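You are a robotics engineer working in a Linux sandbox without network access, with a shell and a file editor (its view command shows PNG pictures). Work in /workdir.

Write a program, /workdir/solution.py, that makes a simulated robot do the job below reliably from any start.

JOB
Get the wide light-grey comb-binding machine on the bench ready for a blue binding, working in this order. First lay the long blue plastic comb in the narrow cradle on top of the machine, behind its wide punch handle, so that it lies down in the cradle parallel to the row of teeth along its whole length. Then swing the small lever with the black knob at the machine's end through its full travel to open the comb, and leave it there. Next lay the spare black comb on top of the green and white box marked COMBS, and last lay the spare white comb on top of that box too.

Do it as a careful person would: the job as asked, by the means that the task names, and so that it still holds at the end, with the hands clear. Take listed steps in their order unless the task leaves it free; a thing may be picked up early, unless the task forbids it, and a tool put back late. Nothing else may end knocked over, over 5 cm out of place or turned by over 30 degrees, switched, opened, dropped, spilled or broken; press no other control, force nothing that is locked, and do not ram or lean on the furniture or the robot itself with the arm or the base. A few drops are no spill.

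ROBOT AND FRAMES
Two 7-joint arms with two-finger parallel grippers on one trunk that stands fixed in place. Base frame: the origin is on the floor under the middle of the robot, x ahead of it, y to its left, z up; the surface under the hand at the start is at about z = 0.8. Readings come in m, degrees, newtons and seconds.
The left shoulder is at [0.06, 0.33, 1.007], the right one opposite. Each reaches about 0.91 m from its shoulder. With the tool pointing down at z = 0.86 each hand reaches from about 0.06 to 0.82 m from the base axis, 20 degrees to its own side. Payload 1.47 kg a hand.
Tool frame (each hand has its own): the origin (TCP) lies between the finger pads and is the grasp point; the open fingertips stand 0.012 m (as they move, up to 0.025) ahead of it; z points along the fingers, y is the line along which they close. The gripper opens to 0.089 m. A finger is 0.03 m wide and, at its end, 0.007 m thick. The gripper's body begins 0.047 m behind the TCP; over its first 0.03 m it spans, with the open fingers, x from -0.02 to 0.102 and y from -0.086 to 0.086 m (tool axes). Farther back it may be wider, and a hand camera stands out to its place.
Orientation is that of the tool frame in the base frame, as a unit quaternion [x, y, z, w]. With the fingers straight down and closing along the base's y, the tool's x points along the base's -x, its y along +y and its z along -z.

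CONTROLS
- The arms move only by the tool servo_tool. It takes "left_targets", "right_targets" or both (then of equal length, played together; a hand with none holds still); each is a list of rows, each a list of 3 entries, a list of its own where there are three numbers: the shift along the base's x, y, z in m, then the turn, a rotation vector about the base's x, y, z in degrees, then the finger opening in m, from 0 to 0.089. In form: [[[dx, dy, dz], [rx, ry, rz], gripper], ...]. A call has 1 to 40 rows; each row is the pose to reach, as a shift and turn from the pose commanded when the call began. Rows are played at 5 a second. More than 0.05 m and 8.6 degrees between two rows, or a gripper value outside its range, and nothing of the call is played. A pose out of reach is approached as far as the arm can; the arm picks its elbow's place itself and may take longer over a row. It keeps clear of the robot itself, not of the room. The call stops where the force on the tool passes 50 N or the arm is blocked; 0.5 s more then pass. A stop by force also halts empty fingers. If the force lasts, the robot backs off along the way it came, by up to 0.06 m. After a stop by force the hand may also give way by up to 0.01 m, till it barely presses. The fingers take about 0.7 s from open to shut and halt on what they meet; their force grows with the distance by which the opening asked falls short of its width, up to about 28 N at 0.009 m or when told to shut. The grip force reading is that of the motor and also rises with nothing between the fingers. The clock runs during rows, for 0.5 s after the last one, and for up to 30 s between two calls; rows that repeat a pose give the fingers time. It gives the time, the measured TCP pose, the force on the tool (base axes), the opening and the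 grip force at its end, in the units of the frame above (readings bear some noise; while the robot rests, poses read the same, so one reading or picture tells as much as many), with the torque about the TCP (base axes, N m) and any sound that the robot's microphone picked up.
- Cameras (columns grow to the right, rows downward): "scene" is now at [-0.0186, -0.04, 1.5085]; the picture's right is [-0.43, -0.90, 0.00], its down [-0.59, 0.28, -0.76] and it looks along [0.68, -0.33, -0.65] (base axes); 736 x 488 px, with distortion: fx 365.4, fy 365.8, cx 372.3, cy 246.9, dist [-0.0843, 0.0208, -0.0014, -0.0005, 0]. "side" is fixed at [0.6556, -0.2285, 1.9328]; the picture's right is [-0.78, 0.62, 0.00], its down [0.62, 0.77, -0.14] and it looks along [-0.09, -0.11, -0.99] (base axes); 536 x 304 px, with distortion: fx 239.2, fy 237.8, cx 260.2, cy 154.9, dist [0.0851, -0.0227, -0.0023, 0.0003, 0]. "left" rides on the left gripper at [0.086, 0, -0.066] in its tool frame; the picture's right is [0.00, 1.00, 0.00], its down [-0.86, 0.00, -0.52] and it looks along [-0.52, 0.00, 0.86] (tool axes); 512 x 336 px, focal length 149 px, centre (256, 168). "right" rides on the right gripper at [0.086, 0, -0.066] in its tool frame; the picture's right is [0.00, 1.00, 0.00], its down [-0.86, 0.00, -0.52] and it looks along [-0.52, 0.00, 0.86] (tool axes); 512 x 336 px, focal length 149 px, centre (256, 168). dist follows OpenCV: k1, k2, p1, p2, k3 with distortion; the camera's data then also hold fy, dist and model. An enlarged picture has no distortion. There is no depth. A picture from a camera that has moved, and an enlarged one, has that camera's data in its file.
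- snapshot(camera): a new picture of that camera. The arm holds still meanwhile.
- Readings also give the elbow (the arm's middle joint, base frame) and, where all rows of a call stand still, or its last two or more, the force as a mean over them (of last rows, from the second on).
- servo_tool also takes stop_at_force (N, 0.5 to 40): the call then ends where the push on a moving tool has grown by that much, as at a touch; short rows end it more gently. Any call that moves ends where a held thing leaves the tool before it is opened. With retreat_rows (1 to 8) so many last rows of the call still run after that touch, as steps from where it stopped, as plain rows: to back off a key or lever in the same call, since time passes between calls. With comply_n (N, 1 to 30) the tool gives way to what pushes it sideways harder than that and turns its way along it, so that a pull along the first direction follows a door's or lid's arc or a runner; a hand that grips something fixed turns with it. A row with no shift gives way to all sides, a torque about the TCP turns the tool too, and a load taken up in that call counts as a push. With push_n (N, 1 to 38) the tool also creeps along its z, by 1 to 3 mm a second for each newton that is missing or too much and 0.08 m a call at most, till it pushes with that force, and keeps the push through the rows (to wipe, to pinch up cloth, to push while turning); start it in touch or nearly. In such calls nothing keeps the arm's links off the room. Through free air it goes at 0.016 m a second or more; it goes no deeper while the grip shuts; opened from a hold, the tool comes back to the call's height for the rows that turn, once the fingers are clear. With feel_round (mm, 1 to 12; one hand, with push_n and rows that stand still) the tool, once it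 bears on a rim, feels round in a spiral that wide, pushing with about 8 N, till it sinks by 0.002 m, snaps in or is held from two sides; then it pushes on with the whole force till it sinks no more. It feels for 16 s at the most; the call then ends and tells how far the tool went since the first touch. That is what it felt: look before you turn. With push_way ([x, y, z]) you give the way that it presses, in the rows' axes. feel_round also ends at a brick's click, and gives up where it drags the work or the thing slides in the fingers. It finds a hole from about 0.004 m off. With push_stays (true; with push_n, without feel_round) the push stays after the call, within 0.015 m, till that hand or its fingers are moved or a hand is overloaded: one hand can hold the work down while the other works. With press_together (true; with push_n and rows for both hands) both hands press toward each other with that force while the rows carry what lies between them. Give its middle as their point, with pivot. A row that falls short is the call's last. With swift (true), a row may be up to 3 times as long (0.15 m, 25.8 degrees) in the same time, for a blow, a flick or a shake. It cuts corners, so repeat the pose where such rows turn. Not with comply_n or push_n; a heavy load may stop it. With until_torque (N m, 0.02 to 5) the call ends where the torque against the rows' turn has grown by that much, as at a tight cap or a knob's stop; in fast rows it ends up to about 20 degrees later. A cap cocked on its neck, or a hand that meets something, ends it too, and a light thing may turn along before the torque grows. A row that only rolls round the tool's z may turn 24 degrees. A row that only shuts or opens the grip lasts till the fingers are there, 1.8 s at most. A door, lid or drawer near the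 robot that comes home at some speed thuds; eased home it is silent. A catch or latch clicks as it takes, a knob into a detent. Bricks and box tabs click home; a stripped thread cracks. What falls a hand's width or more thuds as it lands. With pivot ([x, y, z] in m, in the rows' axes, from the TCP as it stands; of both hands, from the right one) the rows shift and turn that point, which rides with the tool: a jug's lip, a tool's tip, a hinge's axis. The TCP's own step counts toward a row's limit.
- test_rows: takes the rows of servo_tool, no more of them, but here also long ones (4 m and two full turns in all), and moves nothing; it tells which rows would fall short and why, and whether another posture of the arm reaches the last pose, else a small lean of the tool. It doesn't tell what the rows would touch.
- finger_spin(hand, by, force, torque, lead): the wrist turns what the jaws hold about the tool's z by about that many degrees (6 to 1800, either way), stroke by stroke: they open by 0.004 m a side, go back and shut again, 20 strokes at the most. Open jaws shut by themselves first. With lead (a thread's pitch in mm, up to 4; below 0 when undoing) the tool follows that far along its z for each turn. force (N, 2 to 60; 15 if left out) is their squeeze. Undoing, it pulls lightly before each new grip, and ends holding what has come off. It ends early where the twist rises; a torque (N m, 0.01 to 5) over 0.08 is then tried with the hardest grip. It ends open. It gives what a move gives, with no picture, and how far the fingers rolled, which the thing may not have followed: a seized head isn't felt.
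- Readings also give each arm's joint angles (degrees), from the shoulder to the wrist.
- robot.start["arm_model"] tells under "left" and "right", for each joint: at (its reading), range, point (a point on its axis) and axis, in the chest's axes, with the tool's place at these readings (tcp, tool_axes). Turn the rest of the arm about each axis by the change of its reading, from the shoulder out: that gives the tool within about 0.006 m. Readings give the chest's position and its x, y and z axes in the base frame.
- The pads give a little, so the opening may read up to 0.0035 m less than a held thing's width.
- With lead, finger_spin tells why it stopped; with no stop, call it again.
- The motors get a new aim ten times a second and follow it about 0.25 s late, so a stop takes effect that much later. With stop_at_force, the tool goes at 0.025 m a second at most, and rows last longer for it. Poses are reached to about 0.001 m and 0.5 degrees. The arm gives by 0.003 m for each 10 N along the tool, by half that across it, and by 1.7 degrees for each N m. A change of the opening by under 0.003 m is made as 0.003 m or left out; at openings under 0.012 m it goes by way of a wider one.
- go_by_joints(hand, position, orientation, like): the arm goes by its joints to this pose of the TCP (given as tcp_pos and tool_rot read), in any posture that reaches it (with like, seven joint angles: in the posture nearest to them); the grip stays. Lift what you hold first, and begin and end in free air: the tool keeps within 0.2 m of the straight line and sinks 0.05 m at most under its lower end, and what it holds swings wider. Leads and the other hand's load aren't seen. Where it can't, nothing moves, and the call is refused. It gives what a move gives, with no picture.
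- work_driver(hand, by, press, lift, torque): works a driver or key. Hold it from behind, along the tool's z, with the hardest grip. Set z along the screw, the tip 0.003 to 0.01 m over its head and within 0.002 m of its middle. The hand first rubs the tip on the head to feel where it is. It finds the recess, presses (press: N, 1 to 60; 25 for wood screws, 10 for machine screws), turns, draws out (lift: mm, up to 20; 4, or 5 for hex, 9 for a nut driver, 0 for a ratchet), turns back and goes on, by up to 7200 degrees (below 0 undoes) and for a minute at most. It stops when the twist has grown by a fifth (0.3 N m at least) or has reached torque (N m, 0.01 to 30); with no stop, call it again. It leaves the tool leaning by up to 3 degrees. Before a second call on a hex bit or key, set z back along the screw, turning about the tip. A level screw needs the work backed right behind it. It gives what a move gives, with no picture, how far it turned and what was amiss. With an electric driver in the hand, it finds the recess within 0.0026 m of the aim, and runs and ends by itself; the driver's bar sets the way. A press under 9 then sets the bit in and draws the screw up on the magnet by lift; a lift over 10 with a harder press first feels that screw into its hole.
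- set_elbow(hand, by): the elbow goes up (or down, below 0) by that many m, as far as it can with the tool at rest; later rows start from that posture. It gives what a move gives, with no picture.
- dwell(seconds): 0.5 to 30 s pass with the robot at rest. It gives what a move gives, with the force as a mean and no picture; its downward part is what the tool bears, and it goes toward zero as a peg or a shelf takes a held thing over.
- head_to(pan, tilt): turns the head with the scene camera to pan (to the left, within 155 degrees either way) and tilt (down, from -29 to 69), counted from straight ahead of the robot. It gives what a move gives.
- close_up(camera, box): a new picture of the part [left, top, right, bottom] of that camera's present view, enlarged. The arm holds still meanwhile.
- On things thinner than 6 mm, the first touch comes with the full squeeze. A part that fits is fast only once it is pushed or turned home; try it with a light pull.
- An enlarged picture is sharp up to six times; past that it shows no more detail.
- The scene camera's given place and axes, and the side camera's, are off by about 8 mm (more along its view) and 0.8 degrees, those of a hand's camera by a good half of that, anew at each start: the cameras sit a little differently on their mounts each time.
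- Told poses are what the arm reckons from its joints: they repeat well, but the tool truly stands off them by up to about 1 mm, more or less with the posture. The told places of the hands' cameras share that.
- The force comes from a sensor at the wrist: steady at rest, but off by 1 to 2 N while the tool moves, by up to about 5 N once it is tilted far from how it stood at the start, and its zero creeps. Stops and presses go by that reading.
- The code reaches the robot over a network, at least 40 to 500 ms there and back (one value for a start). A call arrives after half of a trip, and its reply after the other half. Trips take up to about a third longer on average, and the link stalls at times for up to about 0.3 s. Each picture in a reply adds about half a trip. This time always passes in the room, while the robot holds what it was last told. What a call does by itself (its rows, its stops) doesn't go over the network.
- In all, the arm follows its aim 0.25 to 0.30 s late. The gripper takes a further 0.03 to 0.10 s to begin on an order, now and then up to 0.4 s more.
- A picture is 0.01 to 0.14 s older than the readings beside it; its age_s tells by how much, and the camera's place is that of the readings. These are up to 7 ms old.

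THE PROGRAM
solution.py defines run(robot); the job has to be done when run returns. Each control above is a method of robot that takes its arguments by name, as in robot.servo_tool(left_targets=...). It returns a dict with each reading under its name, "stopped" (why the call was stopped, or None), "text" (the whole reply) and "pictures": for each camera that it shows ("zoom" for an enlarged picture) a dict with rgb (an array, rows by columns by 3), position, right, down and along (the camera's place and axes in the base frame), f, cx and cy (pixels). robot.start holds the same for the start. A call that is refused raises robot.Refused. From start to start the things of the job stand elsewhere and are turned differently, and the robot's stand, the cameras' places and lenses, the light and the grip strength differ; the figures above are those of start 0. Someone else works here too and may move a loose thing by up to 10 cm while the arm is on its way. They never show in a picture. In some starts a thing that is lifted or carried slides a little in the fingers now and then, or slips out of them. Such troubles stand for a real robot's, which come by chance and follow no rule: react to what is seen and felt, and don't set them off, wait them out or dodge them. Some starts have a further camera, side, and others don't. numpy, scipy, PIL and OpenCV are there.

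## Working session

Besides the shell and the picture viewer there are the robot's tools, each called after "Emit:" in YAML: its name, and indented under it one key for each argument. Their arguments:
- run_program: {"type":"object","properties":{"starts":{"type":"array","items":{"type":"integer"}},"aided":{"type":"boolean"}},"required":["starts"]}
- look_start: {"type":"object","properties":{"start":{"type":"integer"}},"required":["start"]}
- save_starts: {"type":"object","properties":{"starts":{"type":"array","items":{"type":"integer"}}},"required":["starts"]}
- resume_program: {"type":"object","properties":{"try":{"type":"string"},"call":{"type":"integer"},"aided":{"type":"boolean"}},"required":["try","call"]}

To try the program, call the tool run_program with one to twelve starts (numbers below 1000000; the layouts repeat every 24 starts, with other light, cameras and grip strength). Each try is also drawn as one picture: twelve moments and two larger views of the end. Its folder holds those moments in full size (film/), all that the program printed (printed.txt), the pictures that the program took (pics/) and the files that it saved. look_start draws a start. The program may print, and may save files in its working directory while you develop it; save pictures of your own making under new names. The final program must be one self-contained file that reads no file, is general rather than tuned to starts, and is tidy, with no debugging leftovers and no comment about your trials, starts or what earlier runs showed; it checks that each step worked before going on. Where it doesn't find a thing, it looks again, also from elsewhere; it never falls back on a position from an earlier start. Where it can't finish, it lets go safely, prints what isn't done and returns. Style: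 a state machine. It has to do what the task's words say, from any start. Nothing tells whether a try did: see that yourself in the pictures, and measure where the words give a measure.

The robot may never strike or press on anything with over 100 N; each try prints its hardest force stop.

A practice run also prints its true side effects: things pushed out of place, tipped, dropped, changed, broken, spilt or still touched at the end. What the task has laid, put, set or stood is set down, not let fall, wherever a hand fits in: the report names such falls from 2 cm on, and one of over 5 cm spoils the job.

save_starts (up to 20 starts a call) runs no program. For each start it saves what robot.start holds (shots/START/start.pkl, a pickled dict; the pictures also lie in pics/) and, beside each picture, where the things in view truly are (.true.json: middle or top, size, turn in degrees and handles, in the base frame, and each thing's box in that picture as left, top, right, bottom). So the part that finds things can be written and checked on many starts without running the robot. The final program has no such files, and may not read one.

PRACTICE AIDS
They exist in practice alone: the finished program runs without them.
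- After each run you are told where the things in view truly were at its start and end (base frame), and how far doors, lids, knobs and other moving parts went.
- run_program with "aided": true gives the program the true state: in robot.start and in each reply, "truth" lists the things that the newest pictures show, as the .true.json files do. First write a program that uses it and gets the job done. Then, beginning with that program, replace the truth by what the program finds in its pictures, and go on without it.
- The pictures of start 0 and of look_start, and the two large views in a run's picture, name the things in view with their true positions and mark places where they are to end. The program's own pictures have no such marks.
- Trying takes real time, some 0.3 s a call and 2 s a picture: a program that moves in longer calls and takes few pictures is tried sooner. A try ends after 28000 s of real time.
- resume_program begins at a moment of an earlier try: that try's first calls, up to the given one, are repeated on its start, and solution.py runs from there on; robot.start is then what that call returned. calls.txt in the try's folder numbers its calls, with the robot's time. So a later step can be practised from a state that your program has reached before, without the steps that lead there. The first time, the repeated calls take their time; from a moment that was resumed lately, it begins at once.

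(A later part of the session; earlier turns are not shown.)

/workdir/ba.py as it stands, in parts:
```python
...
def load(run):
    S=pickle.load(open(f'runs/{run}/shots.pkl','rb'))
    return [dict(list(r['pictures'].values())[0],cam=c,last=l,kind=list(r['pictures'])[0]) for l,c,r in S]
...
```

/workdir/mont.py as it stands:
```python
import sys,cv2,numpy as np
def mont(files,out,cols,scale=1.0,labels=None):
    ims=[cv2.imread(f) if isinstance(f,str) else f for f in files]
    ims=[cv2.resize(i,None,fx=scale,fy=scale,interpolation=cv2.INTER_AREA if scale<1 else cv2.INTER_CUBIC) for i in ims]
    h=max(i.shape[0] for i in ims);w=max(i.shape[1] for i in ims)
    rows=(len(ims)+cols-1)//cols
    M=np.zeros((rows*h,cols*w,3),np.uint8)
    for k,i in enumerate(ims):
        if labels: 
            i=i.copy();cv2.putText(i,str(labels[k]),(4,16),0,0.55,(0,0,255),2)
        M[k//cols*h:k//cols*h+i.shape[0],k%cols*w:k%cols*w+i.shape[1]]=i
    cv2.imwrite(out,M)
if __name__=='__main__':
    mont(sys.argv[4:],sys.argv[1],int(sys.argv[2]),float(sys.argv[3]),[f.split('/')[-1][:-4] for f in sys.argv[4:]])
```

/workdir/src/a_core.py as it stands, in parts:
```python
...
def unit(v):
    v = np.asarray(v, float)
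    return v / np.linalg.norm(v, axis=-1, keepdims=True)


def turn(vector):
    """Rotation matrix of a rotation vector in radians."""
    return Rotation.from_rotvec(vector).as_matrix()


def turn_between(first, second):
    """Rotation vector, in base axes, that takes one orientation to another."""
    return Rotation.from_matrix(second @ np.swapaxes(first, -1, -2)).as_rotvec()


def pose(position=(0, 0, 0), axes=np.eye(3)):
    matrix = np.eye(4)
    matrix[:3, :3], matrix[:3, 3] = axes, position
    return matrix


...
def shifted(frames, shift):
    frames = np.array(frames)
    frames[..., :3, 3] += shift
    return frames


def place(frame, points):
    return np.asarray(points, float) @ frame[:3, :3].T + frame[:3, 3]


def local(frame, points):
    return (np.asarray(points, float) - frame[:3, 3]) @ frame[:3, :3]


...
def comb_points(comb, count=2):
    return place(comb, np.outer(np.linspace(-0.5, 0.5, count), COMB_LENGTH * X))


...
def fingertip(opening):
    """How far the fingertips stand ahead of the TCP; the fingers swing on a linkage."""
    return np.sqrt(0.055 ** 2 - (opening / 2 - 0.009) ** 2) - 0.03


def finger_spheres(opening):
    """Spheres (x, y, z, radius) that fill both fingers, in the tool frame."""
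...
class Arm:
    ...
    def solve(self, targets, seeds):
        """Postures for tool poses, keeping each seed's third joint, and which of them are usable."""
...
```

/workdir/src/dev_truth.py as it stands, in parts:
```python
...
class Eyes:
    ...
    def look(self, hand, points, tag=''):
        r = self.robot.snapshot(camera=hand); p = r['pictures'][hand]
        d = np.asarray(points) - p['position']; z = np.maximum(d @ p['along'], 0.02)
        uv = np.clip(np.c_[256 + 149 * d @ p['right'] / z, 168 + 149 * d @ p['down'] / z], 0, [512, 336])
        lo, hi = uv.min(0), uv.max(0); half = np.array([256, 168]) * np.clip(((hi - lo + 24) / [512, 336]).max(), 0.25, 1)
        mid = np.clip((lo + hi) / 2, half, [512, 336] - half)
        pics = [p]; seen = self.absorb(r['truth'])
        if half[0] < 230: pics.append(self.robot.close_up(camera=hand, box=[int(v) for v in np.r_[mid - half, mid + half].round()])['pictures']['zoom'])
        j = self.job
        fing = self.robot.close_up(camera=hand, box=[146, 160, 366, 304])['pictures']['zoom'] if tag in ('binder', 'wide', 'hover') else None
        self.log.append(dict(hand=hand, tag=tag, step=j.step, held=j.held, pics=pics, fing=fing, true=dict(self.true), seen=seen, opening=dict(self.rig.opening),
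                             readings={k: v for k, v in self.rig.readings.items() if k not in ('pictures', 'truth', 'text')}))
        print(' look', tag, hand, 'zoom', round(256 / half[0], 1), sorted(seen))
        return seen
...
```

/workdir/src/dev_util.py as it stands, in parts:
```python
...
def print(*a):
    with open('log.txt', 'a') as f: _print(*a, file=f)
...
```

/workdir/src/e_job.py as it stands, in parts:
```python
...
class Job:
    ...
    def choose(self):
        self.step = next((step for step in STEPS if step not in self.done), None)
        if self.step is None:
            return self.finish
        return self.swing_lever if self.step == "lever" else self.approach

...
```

View /workdir/v/a.png

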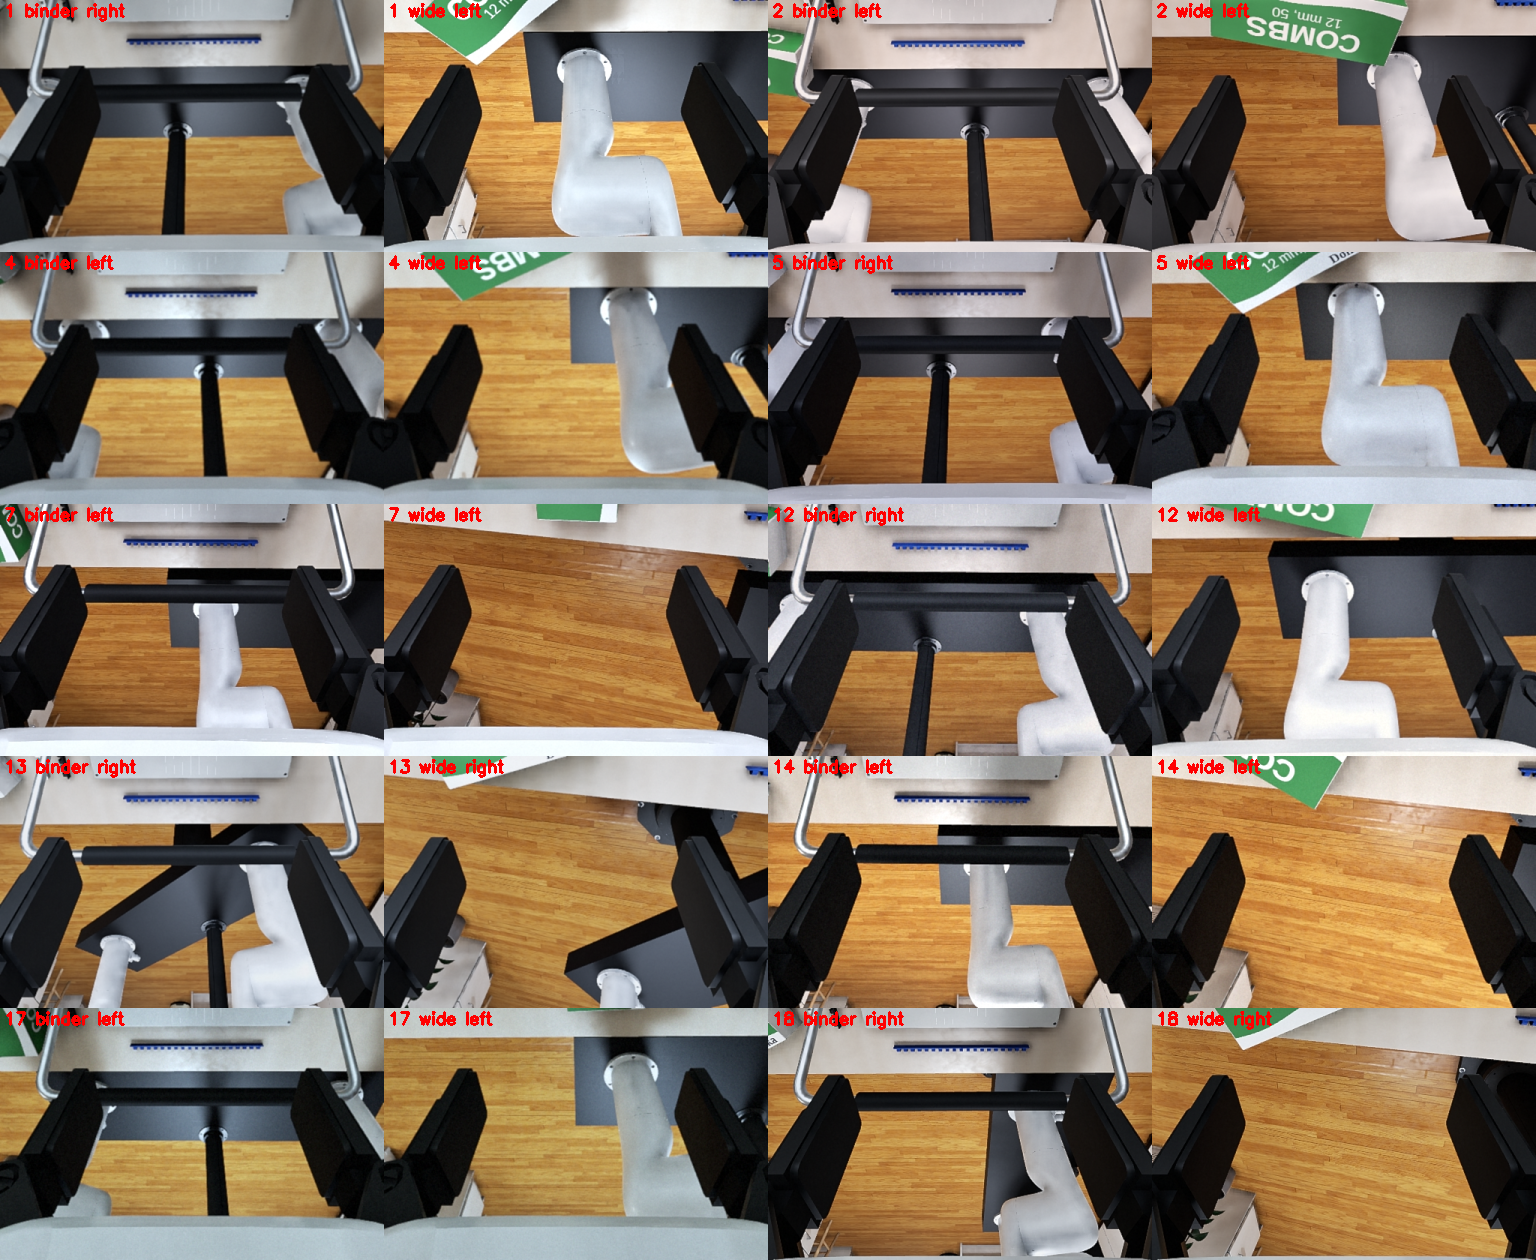

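```bash
cd /workdir && cat > src/d_see.py <<'E'


# ---------------------------------------------------------------- pictures

class View:
    """One picture, as logarithms of brightness, and the camera that took it. Hidden pixels are NaN."""

    def __init__(self, picture, mount=np.eye(4)):
        axes = np.column_stack([picture[name] for name in ("right", "down", "along")])
        self.camera = pose(picture["position"], Rotation.from_matrix(axes).as_matrix()) @ mount
        self.focal = np.array([picture["f"], picture.get("fy", picture["f"])])
        self.centre = np.array([picture["cx"], picture["cy"]]) - 0.5
        self.lens = picture.get("dist")
        self.logs = np.log(np.asarray(picture["rgb"], np.float32) + 15)

    def project(self, points):
        seen = local(self.camera, points)
        flat = np.clip(seen[..., :2] / np.maximum(seen[..., 2:], 1e-3), -20, 20)
        if self.lens is not None:
            k1, k2, p1, p2 = self.lens[:4]
            square = np.minimum(np.sum(flat ** 2, -1, keepdims=True), 2.5)
            flat = flat * (1 + k1 * square + k2 * square ** 2 + 2 * (flat @ [p2, p1])[..., None]) + square * [p2, p1]
        return flat * self.focal + self.centre

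    def sample(self, points):
        """Log colours at points in space."""
        pixels = self.project(points).astype(np.float32).reshape(-1, np.shape(points)[-2], 2)
        return cv2.remap(self.logs, pixels, None, cv2.INTER_LINEAR, borderValue=[np.nan] * 3).reshape(np.shape(points))

    def pixel_size(self, points):
        """Rough width, at points in space, of a pixel."""
        return np.linalg.norm(points - self.camera[:3, 3], axis=-1) / self.focal[0]

    def hide(self, spheres):
        """Blanks out what the hull of these spheres (x, y, z, radius) covers."""
        rims = (spheres[:, None, :3] + spheres[:, None, 3:] * SPHERE_POINTS).reshape(-1, 3)
        rims = rims[local(self.camera, rims)[:, 2] > 0.005]
        if len(rims) > 2:
            cv2.fillConvexPoly(self.logs, cv2.convexHull(self.project(rims).round().astype(np.int32)), [np.nan] * 3)


SPHERE_POINTS = unit([point for point in itertools.product((-1, 0, 1), repeat=3) if any(point)])


def seen_mean(values, axis, least=0.6):
    """Mean of what is not hidden, or NaN where less than this share is seen."""
    seen = np.isfinite(values)
    share = seen.mean(axis)
    return np.where(share >= least, np.where(seen, values, 0).mean(axis) / np.maximum(share, 1e-6), np.nan)


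# ---------------------------------------------------------------- fitting line models to pictures

STEP, DARK_INSIDE, DARK_BAR, BRIGHT_BAR = range(4)
Fit = collections.namedtuple("Fit", "frame support seen")


class Outline:
    """Straight features of a thing, in its own frame, cut into short pieces.

    A feature is (kind, one end, other end, detail); the detail is a bar's radius or a point on the dark side.
    """

    def __init__(self, features, piece):
        rows = []
        for kind, first, last, detail in features:
            cuts = np.linspace(first, last, int(np.linalg.norm(np.subtract(last, first)) / piece) + 2)
            rows += [(kind, a, b, detail if kind >= DARK_BAR else 0.0, detail if kind == DARK_INSIDE else a)
                     for a, b in zip(cuts, cuts[1:])]
        self.kinds, self.firsts, self.lasts, self.radii, self.insides = map(np.array, zip(*rows))

    def measure(self, view, frame, reach):
        """For each piece: its middle, its normal, how far along that it is seen, and how plainly (NaN if hidden)."""
        firsts, lasts = place(frame, self.firsts), place(frame, self.lasts)
        middles = (firsts + lasts) / 2
        normals = unit(np.cross(lasts - firsts, middles - view.camera[:3, 3]))
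        normals *= np.where(np.sum(normals * (place(frame, self.insides) - middles), 1) > 1e-6, -1, 1)[:, None]
        blur = np.maximum(view.pixel_size(middles), reach / 8)[:, None]
        offsets = np.linspace(-1, 1, 41) * np.maximum(reach, 2 * blur)
        spine = np.linspace(firsts, lasts, 12, axis=1)

        def profile(shift):
            return seen_mean(view.sample(spine[:, None] + ((offsets + shift)[..., None] * normals[:, None])[:, :, None]), 2)

        def rise(at):
            return (profile(at + blur / 2) + profile(at + 1.5 * blur) - profile(at - blur / 2) - profile(at - 1.5 * blur)) / 2

        outer, inner = rise(self.radii[:, None]), rise(-self.radii[:, None])
        dark = (outer - inner).mean(2) / 2
        response = np.choose(self.kinds[:, None], [np.sqrt(np.mean(outer ** 2, 2)), outer.mean(2), dark, -dark])
        hidden = np.isnan(response[:, 12:29]).any(1)
        response = np.nan_to_num(response)
        peak = np.argmax(response[:, 1:-1] * np.exp(-np.linspace(-1, 1, 39) ** 2), 1) + 1
        rows = np.arange(len(peak))
        before, top, after = (response[rows, peak + step] for step in (-1, 0, 1))
        fine = np.clip((after - before) / np.maximum(2 * (2 * top - before - after), 1e-6), -2, 2)
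        plain = np.clip(top - np.quantile(response, 0.25, axis=1).clip(0), 0, None)
        return middles, normals, offsets[rows, peak] + fine * (offsets[:, 1] - offsets[:, 0]), np.where(hidden, np.nan, plain)

    def fit(self, view, frame, reaches, freedom, pivot=None):
        """Moves the frame onto the picture. The freedom is its likely error: three shifts, then three turns."""
        pivot = frame if pivot is None else pivot
        motion, start = np.zeros(6), frame
        for reach in reaches:
            middles, normals, offsets, plain = self.measure(view, frame, reach)
            seen = np.isfinite(plain)
            trust = np.where(seen, plain ** 2 / (plain ** 2 + 0.04 ** 2), 0)
            normals_at = normals @ pivot[:3, :3]
            rates = np.hstack([normals_at, np.cross(local(pivot, middles), normals_at)]) * freedom
            wanted = offsets + rates @ motion
            for spread in (reach, reach / 2, reach / 4, reach / 6, reach / 6):
                spread = np.maximum(spread, view.pixel_size(middles))
                weights = trust / (spread ** 2 + (wanted - rates @ motion) ** 2)
                motion = np.linalg.solve((rates.T * weights) @ rates + np.eye(6), (rates.T * weights) @ wanted)
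            step = motion * freedom
            frame = pivot @ pose(step[:3], turn(step[3:])) @ np.linalg.inv(pivot) @ start
        agree = np.abs(wanted - rates @ motion) < np.maximum(reach / 3, 1.5 * view.pixel_size(middles))
        return Fit(frame, np.sum(trust * agree) / max(seen.sum(), 1), seen.mean())
E
cat > dv.py <<'E'
import pickle,glob,sys,time
from mont import mont
for f in ('a_core','b_plan','c_rig','d_see'): exec(open(f'src/{f}.py').read())
np.set_printoptions(precision=2,suppress=True,linewidth=170)
def L(run): return pickle.load(open(f'runs/{run}/looks.pkl','rb'))
RUNS=[f'012_start{s}' for s in (1,2,4,5,7,12,13,14,17,18)]
def tool_of(d,h=None):
    h=h or d['hand'];r=d['readings'];return pose(r[h+'_tcp_pos'],Rotation.from_quat(r[h+'_tool_rot']).as_matrix())
def show(view,pic,outline,frame,reach=None,sc=2):
    im=cv2.resize(np.ascontiguousarray(pic['rgb'][...,::-1]),None,fx=sc,fy=sc,interpolation=cv2.INTER_CUBIC)
    P=lambda p:tuple(int(v) for v in np.round(((view.project(p)+0.5)*sc-0.5)*16))
    for a,b in zip(place(frame,outline.firsts),place(frame,outline.lasts)):
        cv2.line(im,P(a+(b-a)*0.25),P(a+(b-a)*0.75),(0,0,255),1,cv2.LINE_AA,4)
    if reach:
        m,n,o,p=outline.measure(view,frame,reach)
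        for a,b,c,d in zip(m,n,o,p):
            if np.isfinite(d): cv2.circle(im,P(a+b*c),32,(0,255,0) if d>0.04 else (255,0,255),-1,cv2.LINE_AA,4)
    return im
E
python3 - <<'E'
from dv import *
ims=[]
for run,i in (('012_start14',1),('012_start1',1),('012_start14',2),('012_start12',2)):
    d=L(run)['log'][i];v=View(d['fing']);w=d['readings'][d['hand']+'_grip_width'];t=fingertip(w);F=[]
    for s in (1,-1):
        y=s*w/2;yo=s*(w/2+0.007);ins=(0,y+s*0.003,t-0.015)
        F+=[(DARK_INSIDE,(0.016,y,t),(0.016,yo,t),ins),(DARK_INSIDE,(0.013,y,t),(-0.013,y,t),ins),(DARK_INSIDE,(-0.016,y,t-0.003),(-0.016,y,t-0.036),ins),(DARK_INSIDE,(0.016,yo,t-0.002),(0.016,yo,t-0.011),ins)]
    O=Outline(F,0.01);T=tool_of(d)
    f=O.fit(v,T,[0.012,0.006,0.003,0.0015,0.001],np.array([.005]*3+[.005]*3),v.camera)
    m=np.linalg.inv(v.camera)@T@np.linalg.inv(f.frame)@v.camera
    print(run,w,f.support,f.seen,m[:3,3]*1000,np.degrees(turn_between(np.eye(3),m[:3,:3])))
    im=show(v,d['fing'],O,f.frame,0.001,3)
    ims.append(im[200:800,:500] if i==1 else im[100:900,500:1040])
mont(ims,'v/a.png',4,0.8)
E
```

```text
012_start14 0.0889 0.6106078628068637 1.0 [-1.38 -2.97  5.32] [ 0.07 -0.05 -0.09]
012_start1 0.0887 0.8298770168304668 1.0 [-2.41  2.23  3.32] [0.01 0.12 0.35]
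012_start14 0.0255 0.8874044124187489 1.0 [-1.16 -4.67  6.47] [ 0.06 -0.01 -0.04]
012_start12 0.0255 0.8872033289846393 1.0 [-0.89 -3.1   8.25] [ 0.06 -0.   -0.03]
```

View /workdir/v/a.png

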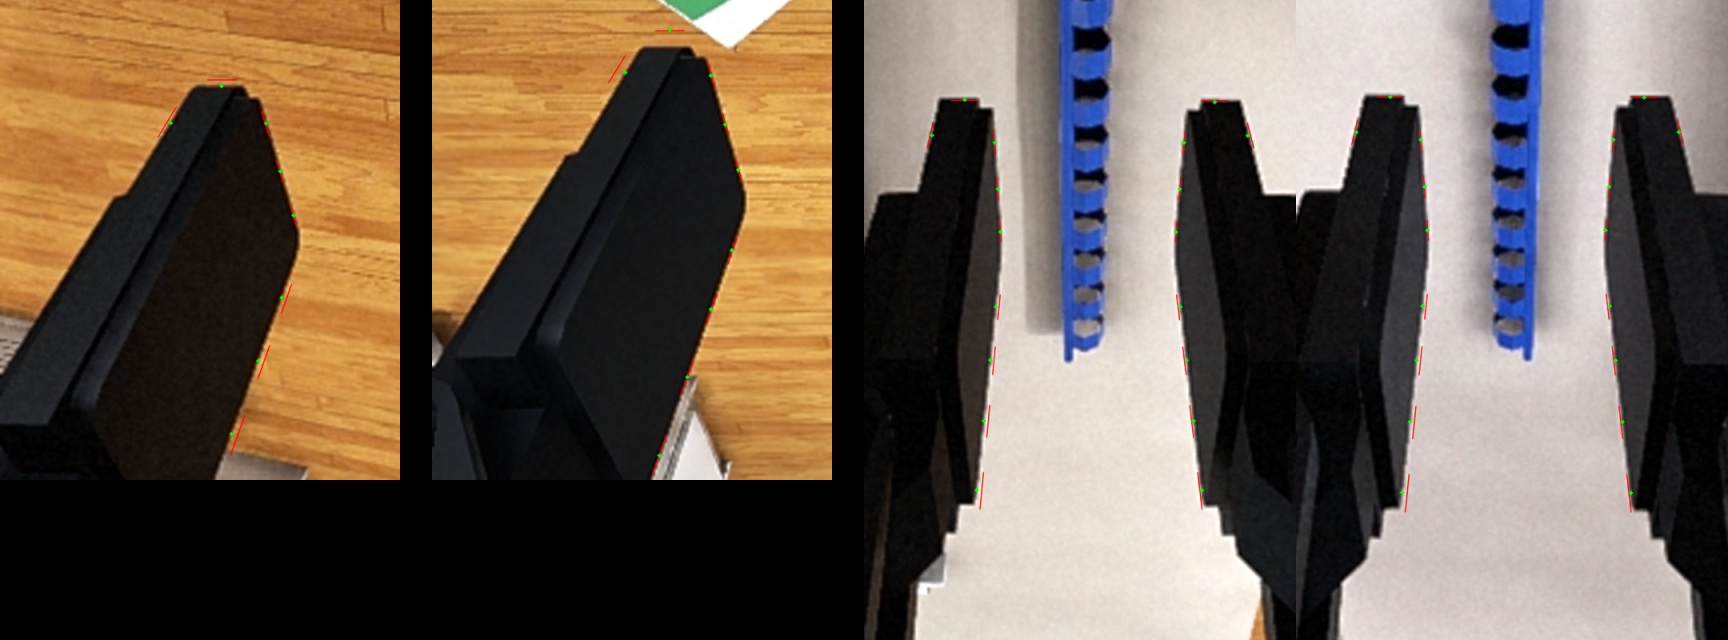

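```bash
cd /workdir && cat >> dv.py <<'E'
def finger_feats(w):
    t=fingertip(w);F=[]
    for s in (1,-1):
        y=s*w/2;ins=(0,y+s*0.004,t-0.02)
        F+=[(DARK_INSIDE,(0.016,y+s*0.0025,t),(0.016,y+s*0.006,t),ins),(DARK_INSIDE,(0.012,y,t-0.001),(-0.012,y,t-0.001),ins),(DARK_INSIDE,(-0.015,y,t-0.005),(-0.015,y,t-0.034),ins),
            (DARK_INSIDE,(0.016,y+s*0.007,t-0.002),(0.016,y+s*0.007,t-0.009),ins)]
    return F
def calib(d,F=None):
    v=View(d['fing']);w=d['readings'][d['hand']+'_grip_width'];O=Outline(F or finger_feats(w),0.01);T=tool_of(d)
    f=O.fit(v,T,[0.012,0.006,0.003,0.0015,0.001],np.array([.005]*3+[.005]*3),v.camera)
    return np.linalg.inv(v.camera)@T@np.linalg.inv(f.frame)@v.camera,f
def mv(m): return np.r_[m[:3,3]*1000,np.degrees(turn_between(np.eye(3),m[:3,:3]))]
BF=[(STEP,(0.027,-0.165,0.075),(0.027,0.165,0.075),0),(STEP,(-0.137,-0.165,0.075),(-0.137,0.165,0.075),0),
    *[(STEP,(-0.128,s*0.176,0.075),(0.018,s*0.176,0.075),0) for s in (1,-1)],
    (STEP,(-0.26,-0.17,0.02),(-0.26,0.17,0.02),0),*[(STEP,(-0.25,s*0.18,0.02),(-0.16,s*0.18,0.02),0) for s in (1,-1)],
    (BRIGHT_BAR,(0.0095,-0.14,0.085),(0.0095,0.14,0.085),0.0015),(BRIGHT_BAR,(-0.0095,-0.14,0.09),(-0.0095,0.14,0.09),0.0015),
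    (BRIGHT_BAR,(-0.075,-0.15,0.091),(-0.075,0.15,0.091),0.004),(DARK_BAR,(-0.192,-0.095,0.258),(-0.192,0.095,0.258),0.009)]
E
python3 - <<'E'
from dv import *
ims=[]
for run in RUNS:
    D=L(run)['log'];print(run)
    for d in D:
        if d['fing'] is not None:
            m,f=calib(d);print('  ',d['hand'][0],d['tag'][0],mv(m),round(f.support,2)) if run in RUNS[:4] else 0
    d=D[0];m,f=calib(d);v=View(d['pics'][-1],m)
    ims.append(show(v,d['pics'][-1],Outline(BF,0.04),d['true']['binder'],0.004,1.6))
mont(ims[:6],'v/a.png',2,1)
E
```

```text
012_start1
   r b [-3.5   1.39  1.51  0.04 -0.01  0.07] 0.73
   l w [-2.39  1.76  1.78  0.01  0.09  0.25] 0.87
   l h [-2.28 -0.15  2.71  0.01  0.02  0.11] 0.87
   l h [-2.55 -0.07  2.53  0.02  0.01  0.12] 0.87
   l h [-1.93  0.21  2.05  0.01  0.04  0.12] 0.94
   l h [-1.61 -0.08  1.6   0.01  0.03  0.15] 1.0
   r b [-3.52  1.81  1.18  0.04 -0.    0.08] 0.8
012_start2
   l b [ 1.5  -3.53 -3.25  0.01  0.02  0.02] 0.89
   l w [ 1.7  -3.45 -3.34  0.05  0.05  0.03] 0.81
   l h [ 0.83 -5.56 -2.15  0.05  0.01 -0.01] 1.0
   l h [ 1.45 -5.38 -1.68  0.05  0.01 -0.04] 1.0
   l h [ 1.56 -5.64 -2.41  0.04  0.02 -0.03] 1.0
   l b [ 0.71 -2.8  -3.08  0.01  0.01 -0.01] 0.9
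012_start4
   l b [ 0.66 -2.4  -6.36  0.02  0.04  0.16] 0.77
   l w [ 0.65 -2.95 -6.67  0.04  0.01  0.03] 0.81
   l h [ 1.06 -5.08 -3.74  0.04  0.01  0.04] 0.87
   l h [ 0.3  -4.18 -4.58  0.03  0.    0.03] 0.93
   l h [ 0.52 -4.05 -4.33  0.03  0.01  0.02] 0.99
   l b [ 0.56 -2.02 -6.11  0.01  0.03  0.13] 0.75
012_start5
   r b [ 0.02  1.43 -0.19  0.04  0.01  0.02] 0.85
   l w [-4.56  1.64 -3.99  0.01 -0.03  0.06] 0.78
   l h [-5.01  0.37 -2.83  0.01 -0.04  0.04] 1.0
   l h [-4.86 -0.12 -2.86  0.01 -0.04  0.05] 1.0
   l h [-4.86 -0.06 -2.84  0.01 -0.04  0.02] 1.0
   l h [-4.94  0.17 -2.74  0.01 -0.04  0.04] 1.0
   l b [-5.25  1.13 -4.37  0.03 -0.06 -0.02] 0.86
012_start7
012_start12
012_start13
012_start14
012_start17
012_start18
```

View /workdir/v/a.png

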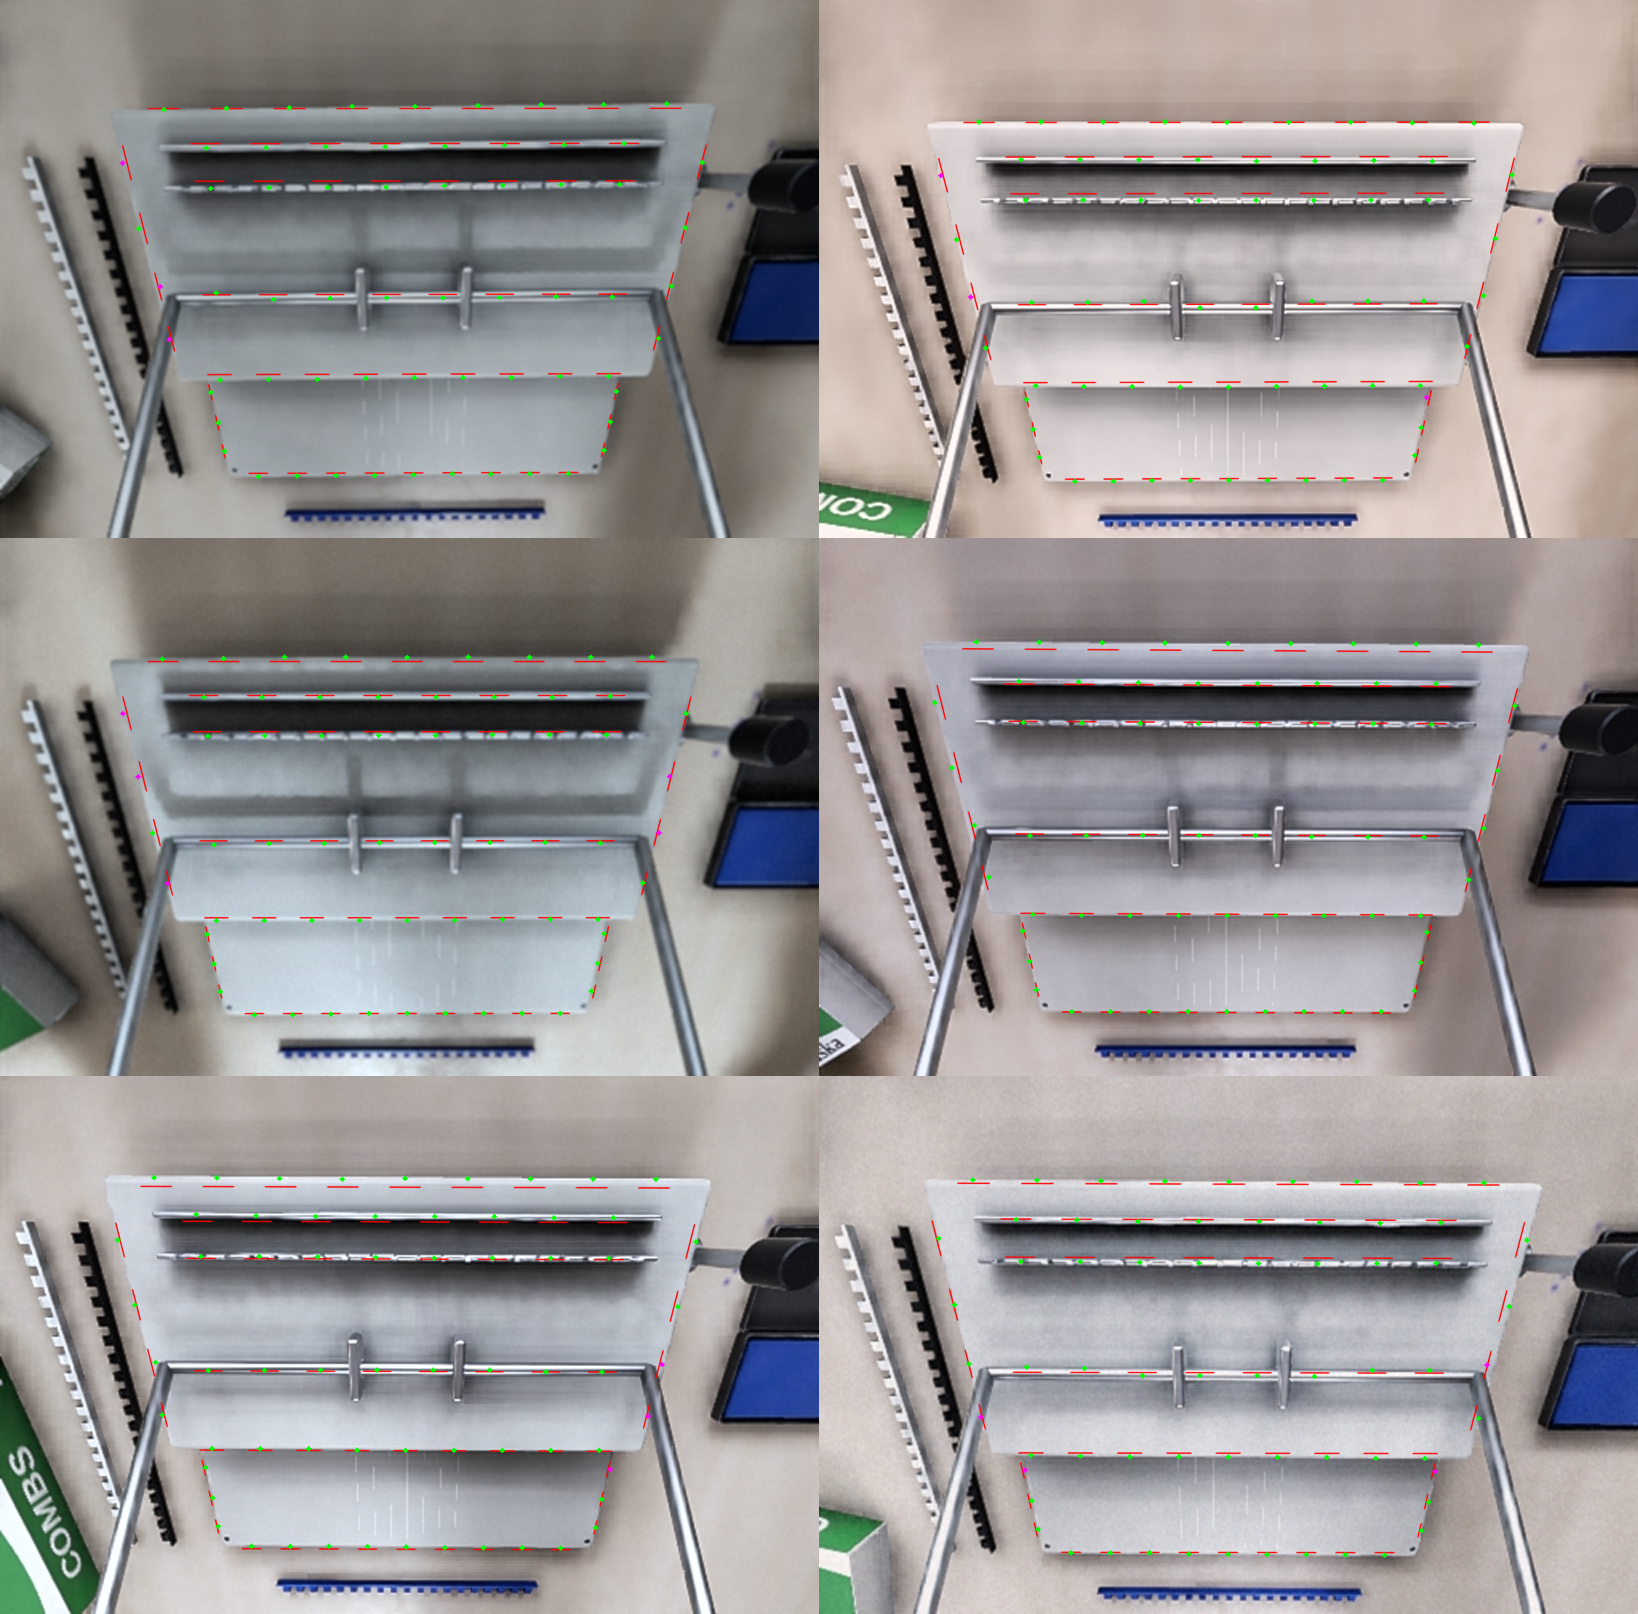

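```bash
cd /workdir && cat >> dv.py <<'E'
def hide_hand(v,d):
    T=tool_of(d);w=d['readings'][d['hand']+'_grip_width'];fs=finger_spheres(w);n=len(fs)//2
    parts=[fs[:n],fs[n:],np.array([(x,y,-0.062,0.018) for x in (-0.02,0.02) for y in (-0.05,0.05)])]
    if d['held'] is not None: parts.append(np.c_[comb_points(d['held'],9),np.full(9,0.009)])
    for p in parts: v.hide(np.c_[place(T,p[:,:3]),p[:,3]+0.001])
    return v
E
cat > joint.py <<'E'
from dv import *
from scipy.sparse import lil_matrix
# features as functions of geometry g
names=['tipz','padz','padx','pady','outy','wide','blky','blkx','back','front','dend','dz','tfront','tend','tz','brz','frz','axu','axz','gu','gz']
g0=np.array([0,-0.001,-0.015,0,0.007,0,0.0125,0.012,0.028,-0.138,0.177,0.073,-0.26,0.18,0.019,0.085,0.09,-0.075,0.091,-0.192,0.258])
sg=np.array([1,1,1,.01,1,1,2,2,2,2,2,2,2,2,2,2,2,2,2,3,3])*1e-3
def ff(w,g):
    G=dict(zip(names,g));t=fingertip(w);F=[]
    for s in (1,-1):
        y=s*(w+G['wide'])/2;ins=(0,y+s*0.004,t-0.02)
        F+=[(DARK_INSIDE,(0.016,y+s*0.003,t+G['tipz']),(0.016,y+s*0.006,t+G['tipz']),ins),(DARK_INSIDE,(0.011,y,t+G['padz']),(-0.011,y,t+G['padz']),ins),(DARK_INSIDE,(G['padx'],y,t-0.006),(G['padx'],y,t-0.033),ins),
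            (DARK_INSIDE,(0.016,y+s*G['outy'],t-0.002),(0.016,y+s*G['outy'],t-0.009),ins)]
    return F
def bf(g):
    G=dict(zip(names,g))
    return [(STEP,(G['back'],-0.165,G['dz']),(G['back'],0.165,G['dz']),0),(STEP,(G['front'],-0.165,G['dz']),(G['front'],0.165,G['dz']),0),
    *[(STEP,(-0.06,s*G['dend'],G['dz']),(0.018,s*G['dend'],G['dz']),0) for s in (1,-1)],
    (STEP,(G['tfront'],-0.17,G['tz']),(G['tfront'],0.17,G['tz']),0),*[(STEP,(-0.25,s*G['tend'],G['tz']),(-0.17,s*G['tend'],G['tz']),0) for s in (1,-1)],
    (BRIGHT_BAR,(0.0095,-0.14,G['brz']),(0.0095,0.14,G['brz']),0.0015),(BRIGHT_BAR,(-0.0095,-0.14,G['frz']),(-0.0095,0.14,G['frz']),0.0015),
    (BRIGHT_BAR,(G['axu'],-0.15,G['axz']),(G['axu'],0.15,G['axz']),0.004),(DARK_BAR,(G['gu'],-0.095,G['gz']),(G['gu'],0.095,G['gz']),0.009)]
keys=[];obs=[]
def add(k,v0,v,O,frame,true,reach,kind,w,tag,piece,F):
    m,n,o,p=O.measure(v,frame,reach);ok=np.nan_to_num(p)>0.04
    idx=np.concatenate([[i]*(int(np.linalg.norm(np.subtract(f[2],f[1]))/piece)+1) for i,f in enumerate(F)])
    rays=unit(local(v.camera,m+n*o[:,None]))
    obs.append(dict(k=k,cam=np.linalg.inv(true)@v0.camera,rays=rays[ok],idx=idx[ok],kind=kind,w=w,tag=tag))
m0=[]
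for run in RUNS:
    D=L(run)['log'];M={}
    for d in D:
        h=d['hand']
        if h not in M and d['fing'] is not None: M[h]=calib(d)[0];keys.append((run,h));m0.append(np.r_[M[h][:3,3],turn_between(np.eye(3),M[h][:3,:3])])
        if h not in M: continue
        k=keys.index((run,h))
        if d['fing'] is not None:
            m,f=calib(d);w=d['readings'][h+'_grip_width'];F=ff(w,g0)
            add(k,View(d['fing']),View(d['fing'],m),Outline(F,0.01),tool_of(d),tool_of(d),0.0015,'f',w,d['tag'],0.01,F)
        if d['tag']=='binder' or d['step']=='blue' and d['tag'] in('target','inspect'):
            v=hide_hand(View(d['pics'][-1],M[h]),d);F=bf(g0);O=Outline(F,0.04);B=d['true']['binder']
            f=O.fit(v,B,[0.008,0.004,0.003],np.array([.003,.003,.002,.004,.004,.004]))
            add(k,View(d['pics'][-1]),v,O,f.frame,B,0.003,'b',0,d['tag'],0.04,F)
def res(x,split=False):
    g=g0+x[:len(g0)]*sg;ms=x[len(g0):len(g0)+6*len(keys)].reshape(-1,6);dt=x[len(g0)+6*len(keys):].reshape(-1,3);out=[];BFs=bf(g)
    for o,t in zip(obs,dt):
        F=ff(o['w'],g) if o['kind']=='f' else BFs
        A=np.array([f[1] for f in F])[o['idx']];Bq=np.array([f[2] for f in F])[o['idx']]
        m=ms[o['k']];C=o['cam']@pose(m[:3]*0.004,turn(m[3:]*0.005));d=o['rays']@C[:3,:3].T
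        c=C[:3,3]+t*(0.0005 if o['kind']=='b' else 0.00005)
        out.append(np.sum(unit(np.cross(Bq-A,d))*(A-c),1)/(0.00015 if o['kind']=='f' else 0.0007))
    if split: return out
    r=np.concatenate(out);r=np.sign(r)*np.sqrt(2*np.log1p(r*r/2))*0.6
    return np.r_[r,x]
x=np.zeros(len(g0)+6*len(keys)+3*len(obs));x[len(g0):len(g0)+6*len(keys)]=(np.array(m0)/([0.004]*3+[0.005]*3)).ravel()
n=sum(len(o['idx']) for o in obs);S=lil_matrix((n+len(x),len(x)),dtype=int);i=0
for j,o in enumerate(obs):
    e=i+len(o['idx']);S[i:e,:len(g0)]=1;a=len(g0)+6*o['k'];S[i:e,a:a+6]=1;a=len(g0)+6*len(keys)+3*j;S[i:e,a:a+3]=1;i=e
for j in range(len(x)): S[n+j,j]=1
s=optimize.least_squares(res,x,jac_sparsity=S,max_nfev=40);x=s.x
print(dict(zip(names,np.round((g0+x[:len(g0)]*sg)*1000,2).tolist())))
ms=x[len(g0):len(g0)+6*len(keys)].reshape(-1,6)*([4]*3+[0.286]*3)
for k,m in zip(keys,ms): print(k,m)
print('mean',ms.mean(0),'sd',ms.std(0))
R=res(x,True)
for kind,sc in(('f',0.15),('b',0.7)):
  for tag in ('binder','wide','hover','target','inspect'):
    sel=[(o['idx'],r) for o,r in zip(obs,R) if o['kind']==kind and o['tag']==tag]
    if sel:
        I=np.concatenate([a for a,b in sel]);r=np.concatenate([b for a,b in sel])*sc
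        print(kind,tag,' '.join(f'{i}:{np.median(r[I==i]):.2f}/{np.median(abs(r[I==i]-np.median(r[I==i])))*1.5:.2f}' for i in np.unique(I)))
pickle.dump({k:pose(m[:3]/1000,turn(np.radians(m[3:]))) for k,m in zip(keys,ms)},open('mounts.pkl','wb'))
E
time python3 joint.py
```

```text
{'tipz': -0.84, 'padz': 0.48, 'padx': -14.53, 'pady': 0.0, 'outy': 6.57, 'wide': 0.46, 'blky': 12.5, 'blkx': 12.0, 'back': 30.05, 'front': -139.4, 'dend': 179.57, 'dz': 70.95, 'tfront': -260.92, 'tend': 180.23, 'tz': 17.53, 'brz': 89.24, 'frz': 94.4, 'axu': -74.94, 'axz': 93.01, 'gu': -192.0, 'gz': 258.0}
('012_start1', 'right') [-2.83  1.42  1.82  0.38 -0.23  0.49]
('012_start1', 'left') [-1.98  0.8   2.02  0.16 -0.05  0.33]
('012_start2', 'left') [ 1.   -4.6  -3.05  0.3   0.2  -0.1 ]
('012_start4', 'left') [ 0.77 -3.55 -6.03  0.09  0.02  0.32]
('012_start5', 'right') [-0.1   0.29  0.56 -0.14  0.12  0.15]
('012_start5', 'left') [-4.29 -0.09 -3.29 -0.27 -0.3   0.25]
('012_start7', 'left') [ 3.21  0.42 -0.26 -0.32 -0.08 -0.18]
('012_start12', 'right') [-0.56 -2.83  6.17  0.11 -0.16 -0.31]
('012_start12', 'left') [ 2.54 -2.94 -1.97  0.06  0.26  0.34]
('012_start13', 'right') [ 3.54 -5.47  6.02 -0.26 -0.1   0.41]
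('012_start14', 'left') [-0.92 -3.39  4.88  0.2  -0.33 -0.39]
('012_start17', 'left') [-0.61  0.41 -4.28 -0.38 -0.63  0.35]
('012_start18', 'right') [-0.26  0.27  3.11  0.05 -0.2   0.23]
mean [-0.04 -1.48  0.44 -0.   -0.11  0.14] sd [2.2  2.26 3.84 0.24 0.23 0.28]
f binder 0:-1.38/2.06 1:-0.03/0.18 2:-0.00/0.18 3:0.07/0.36 4:1.11/1.73 5:-0.03/0.19 6:-0.01/0.15 7:-0.06/0.14
f wide 0:-0.10/0.19 1:0.06/0.10 2:-0.04/0.21 3:-0.12/0.21 4:0.23/0.29 5:0.02/0.09 6:-0.01/0.12 7:0.08/0.29
f hover 0:0.09/0.17 1:-0.03/0.24 2:0.01/0.27 3:0.02/0.23 4:-0.06/0.28 5:-0.01/0.17 6:0.02/0.20 7:0.00/0.19
b binder 0:0.04/0.15 1:0.01/0.31 2:-0.08/0.52 3:-0.04/0.53 4:0.13/0.43 5:0.02/0.28 6:-0.09/0.37 7:0.74/0.26 8:-0.51/0.25 9:-0.08/0.51
b target 0:0.02/0.27 1:0.24/0.38 4:-0.24/0.56 5:-1.18/0.74 6:0.26/0.30 9:0.10/0.42
b inspect 0:0.04/0.21 1:-0.12/0.21 2:-0.22/0.91 3:-0.27/0.31 4:-0.03/0.48 5:-0.49/0.52 6:-0.63/1.13 7:0.64/0.33 8:-0.31/0.32 9:0.33/0.73
real	0m42.966s
user	0m40.486s
sys	0m0.546s
```

```bash
cd /workdir
cat > t_cal.py <<'E'
from dv import *
M=pickle.load(open('mounts.pkl','rb'))
def ff(w):
    t=fingertip(w);F=[]
    for s in (1,-1):
        y=s*(w/2+0.00025);ins=(0,y+s*0.004,t-0.02)
        F+=[(DARK_INSIDE,(0.016,y+s*0.003,t-0.0008),(0.016,y+s*0.006,t-0.0008),ins),(DARK_INSIDE,(0.011,y,t+0.0005),(-0.011,y,t+0.0005),ins),(DARK_INSIDE,(-0.0145,y,t-0.006),(-0.0145,y,t-0.033),ins),
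            (DARK_INSIDE,(0.016,y+s*0.0066,t-0.002),(0.016,y+s*0.0066,t-0.009),ins)]
    return F
for clip,rot in((9,0.004),(0.9,0.004),(0.9,0.002),(1.3,0.004)):
  E={}
  for run in RUNS:
    for d in L(run)['log']:
        if d['fing'] is None: continue
        v=View(d['fing']);w=d['readings'][d['hand']+'_grip_width'];T=tool_of(d)
        dark=np.quantile(v.logs.mean(2),0.08);v.logs=np.minimum(v.logs,dark+clip)
        f=Outline(ff(w),0.006).fit(v,T,[0.01,0.006,0.003,0.0015,0.001],np.array([.004]*3+[rot]*3),v.camera)
        m=np.linalg.inv(v.camera)@T@np.linalg.inv(f.frame)@v.camera
        e=[]
        for P in([0,0,0.09],[0,0,0.3]):
            q=place(T,P);c=local(v.camera@M[run,d['hand']],q);e+=list(local(T,place(v.camera@m,c))-P)
        E.setdefault(d['tag'],[]).append(np.r_[np.array(e)*1000,f.support])
  for k,e in E.items(): e=np.array(e);print(clip,rot,k,len(e),'mean',e.mean(0),'sd',e.std(0)[:6],'max',abs(e).max(0)[:6],'minsup',e[:,6].min().round(2))
E
python3 t_cal.py
```

```text
9 0.004 binder 18 mean [0.04 0.03 0.02 0.03 0.37 0.01 0.92] sd [0.51 0.35 0.14 1.38 0.84 0.14] max [0.87 0.92 0.3  1.99 1.68 0.3 ] minsup 0.85
9 0.004 wide 10 mean [ 0.04  0.14 -0.03  0.16  0.46 -0.03  0.95] sd [0.51 0.2  0.07 1.3  0.69 0.07] max [0.97 0.53 0.15 2.02 1.72 0.15] minsup 0.79
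9 0.004 hover 32 mean [0.14 0.12 0.15 0.32 0.37 0.15 0.98] sd [0.72 0.52 0.81 1.27 1.09 0.81] max [2.22 2.35 3.71 2.86 3.86 3.7 ] minsup 0.68
0.9 0.004 binder 18 mean [-0.04  0.02  0.18 -0.    0.35  0.18  0.88] sd [0.54 0.35 0.15 1.41 0.84 0.15] max [0.96 0.85 0.44 2.04 1.7  0.44] minsup 0.76
0.9 0.004 wide 10 mean [-0.01  0.13  0.17  0.17  0.44  0.17  0.94] sd [0.53 0.21 0.12 1.33 0.68 0.12] max [0.95 0.56 0.43 2.04 1.63 0.43] minsup 0.8
0.9 0.004 hover 32 mean [-1.44  0.12  2.45 -1.23  0.37  2.44  0.5 ] sd [1.94 0.9  2.79 2.08 1.55 2.79] max [ 8.69  2.35 12.73  8.86  3.76 12.73] minsup 0.2
0.9 0.002 binder 18 mean [-0.07  0.03  0.17 -0.08  0.38  0.16  0.88] sd [0.56 0.42 0.16 1.46 1.09 0.16] max [0.99 0.9  0.41 2.16 2.27 0.4 ] minsup 0.73
0.9 0.002 wide 10 mean [-0.04  0.06  0.19  0.11  0.24  0.18  0.94] sd [0.55 0.33 0.13 1.36 1.04 0.13] max [0.92 0.57 0.42 1.95 1.89 0.42] minsup 0.8
0.9 0.002 hover 32 mean [-1.45  0.11  2.42 -1.28  0.33  2.42  0.49] sd [1.95 0.91 2.79 2.11 1.61 2.79] max [ 8.71  2.33 12.7   8.99  3.69 12.7 ] minsup 0.2
1.3 0.004 binder 18 mean [-0.01  0.03  0.1   0.02  0.39  0.09  0.9 ] sd [0.52 0.35 0.12 1.39 0.84 0.12] max [0.92 0.88 0.36 2.01 1.74 0.36] minsup 0.77
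1.3 0.004 wide 10 mean [0.   0.15 0.07 0.16 0.5  0.06 0.96] sd [0.53 0.21 0.08 1.31 0.69 0.08] max [1.01 0.55 0.22 2.07 1.76 0.22] minsup 0.81
1.3 0.004 hover 32 mean [-0.76  0.14  1.48 -0.53  0.37  1.48  0.87] sd [1.5  0.66 2.15 1.7  1.26 2.14] max [ 6.94  2.36 10.77  5.49  3.81 10.76] minsup 0.46
```

```bash
cd /workdir && cat >> dv.py <<'E'
def rectv(v,frame,xr,yr,res):
    xs,ys=np.meshgrid(np.arange(*xr,res),np.arange(*yr,res)[::-1])
    return np.nan_to_num(np.exp(v.sample(place(frame,np.stack([xs,ys,0*xs],-1))))-15).clip(0,255).astype(np.uint8)[...,::-1].copy()
MOUNTS=pickle.load(open('mounts.pkl','rb'))
E
python3 - <<'E'
from dv import *
ims=[];lab=[]
for run in RUNS:
    D=L(run)['log']
    for d in D:
        if d['tag']=='wide' or d['tag']=='inspect' and d['step']=='white' and len(ims)<20:
            v=View(d['pics'][-1],MOUNTS[run,d['hand']]);im=rectv(v,shifted(d['true']['box'],0.03*Z),(-0.2,0.2),(-0.12,0.12),0.001)
            for x in (55,345):
                for y in (60,180): cv2.circle(im,(x,y),2,(0,0,255),-1)
            ims.append(im);lab.append(run[9:]+d['tag'])
mont(ims[:20],'v/a.png',4,1,lab)
E
```

```text
(no output)
```

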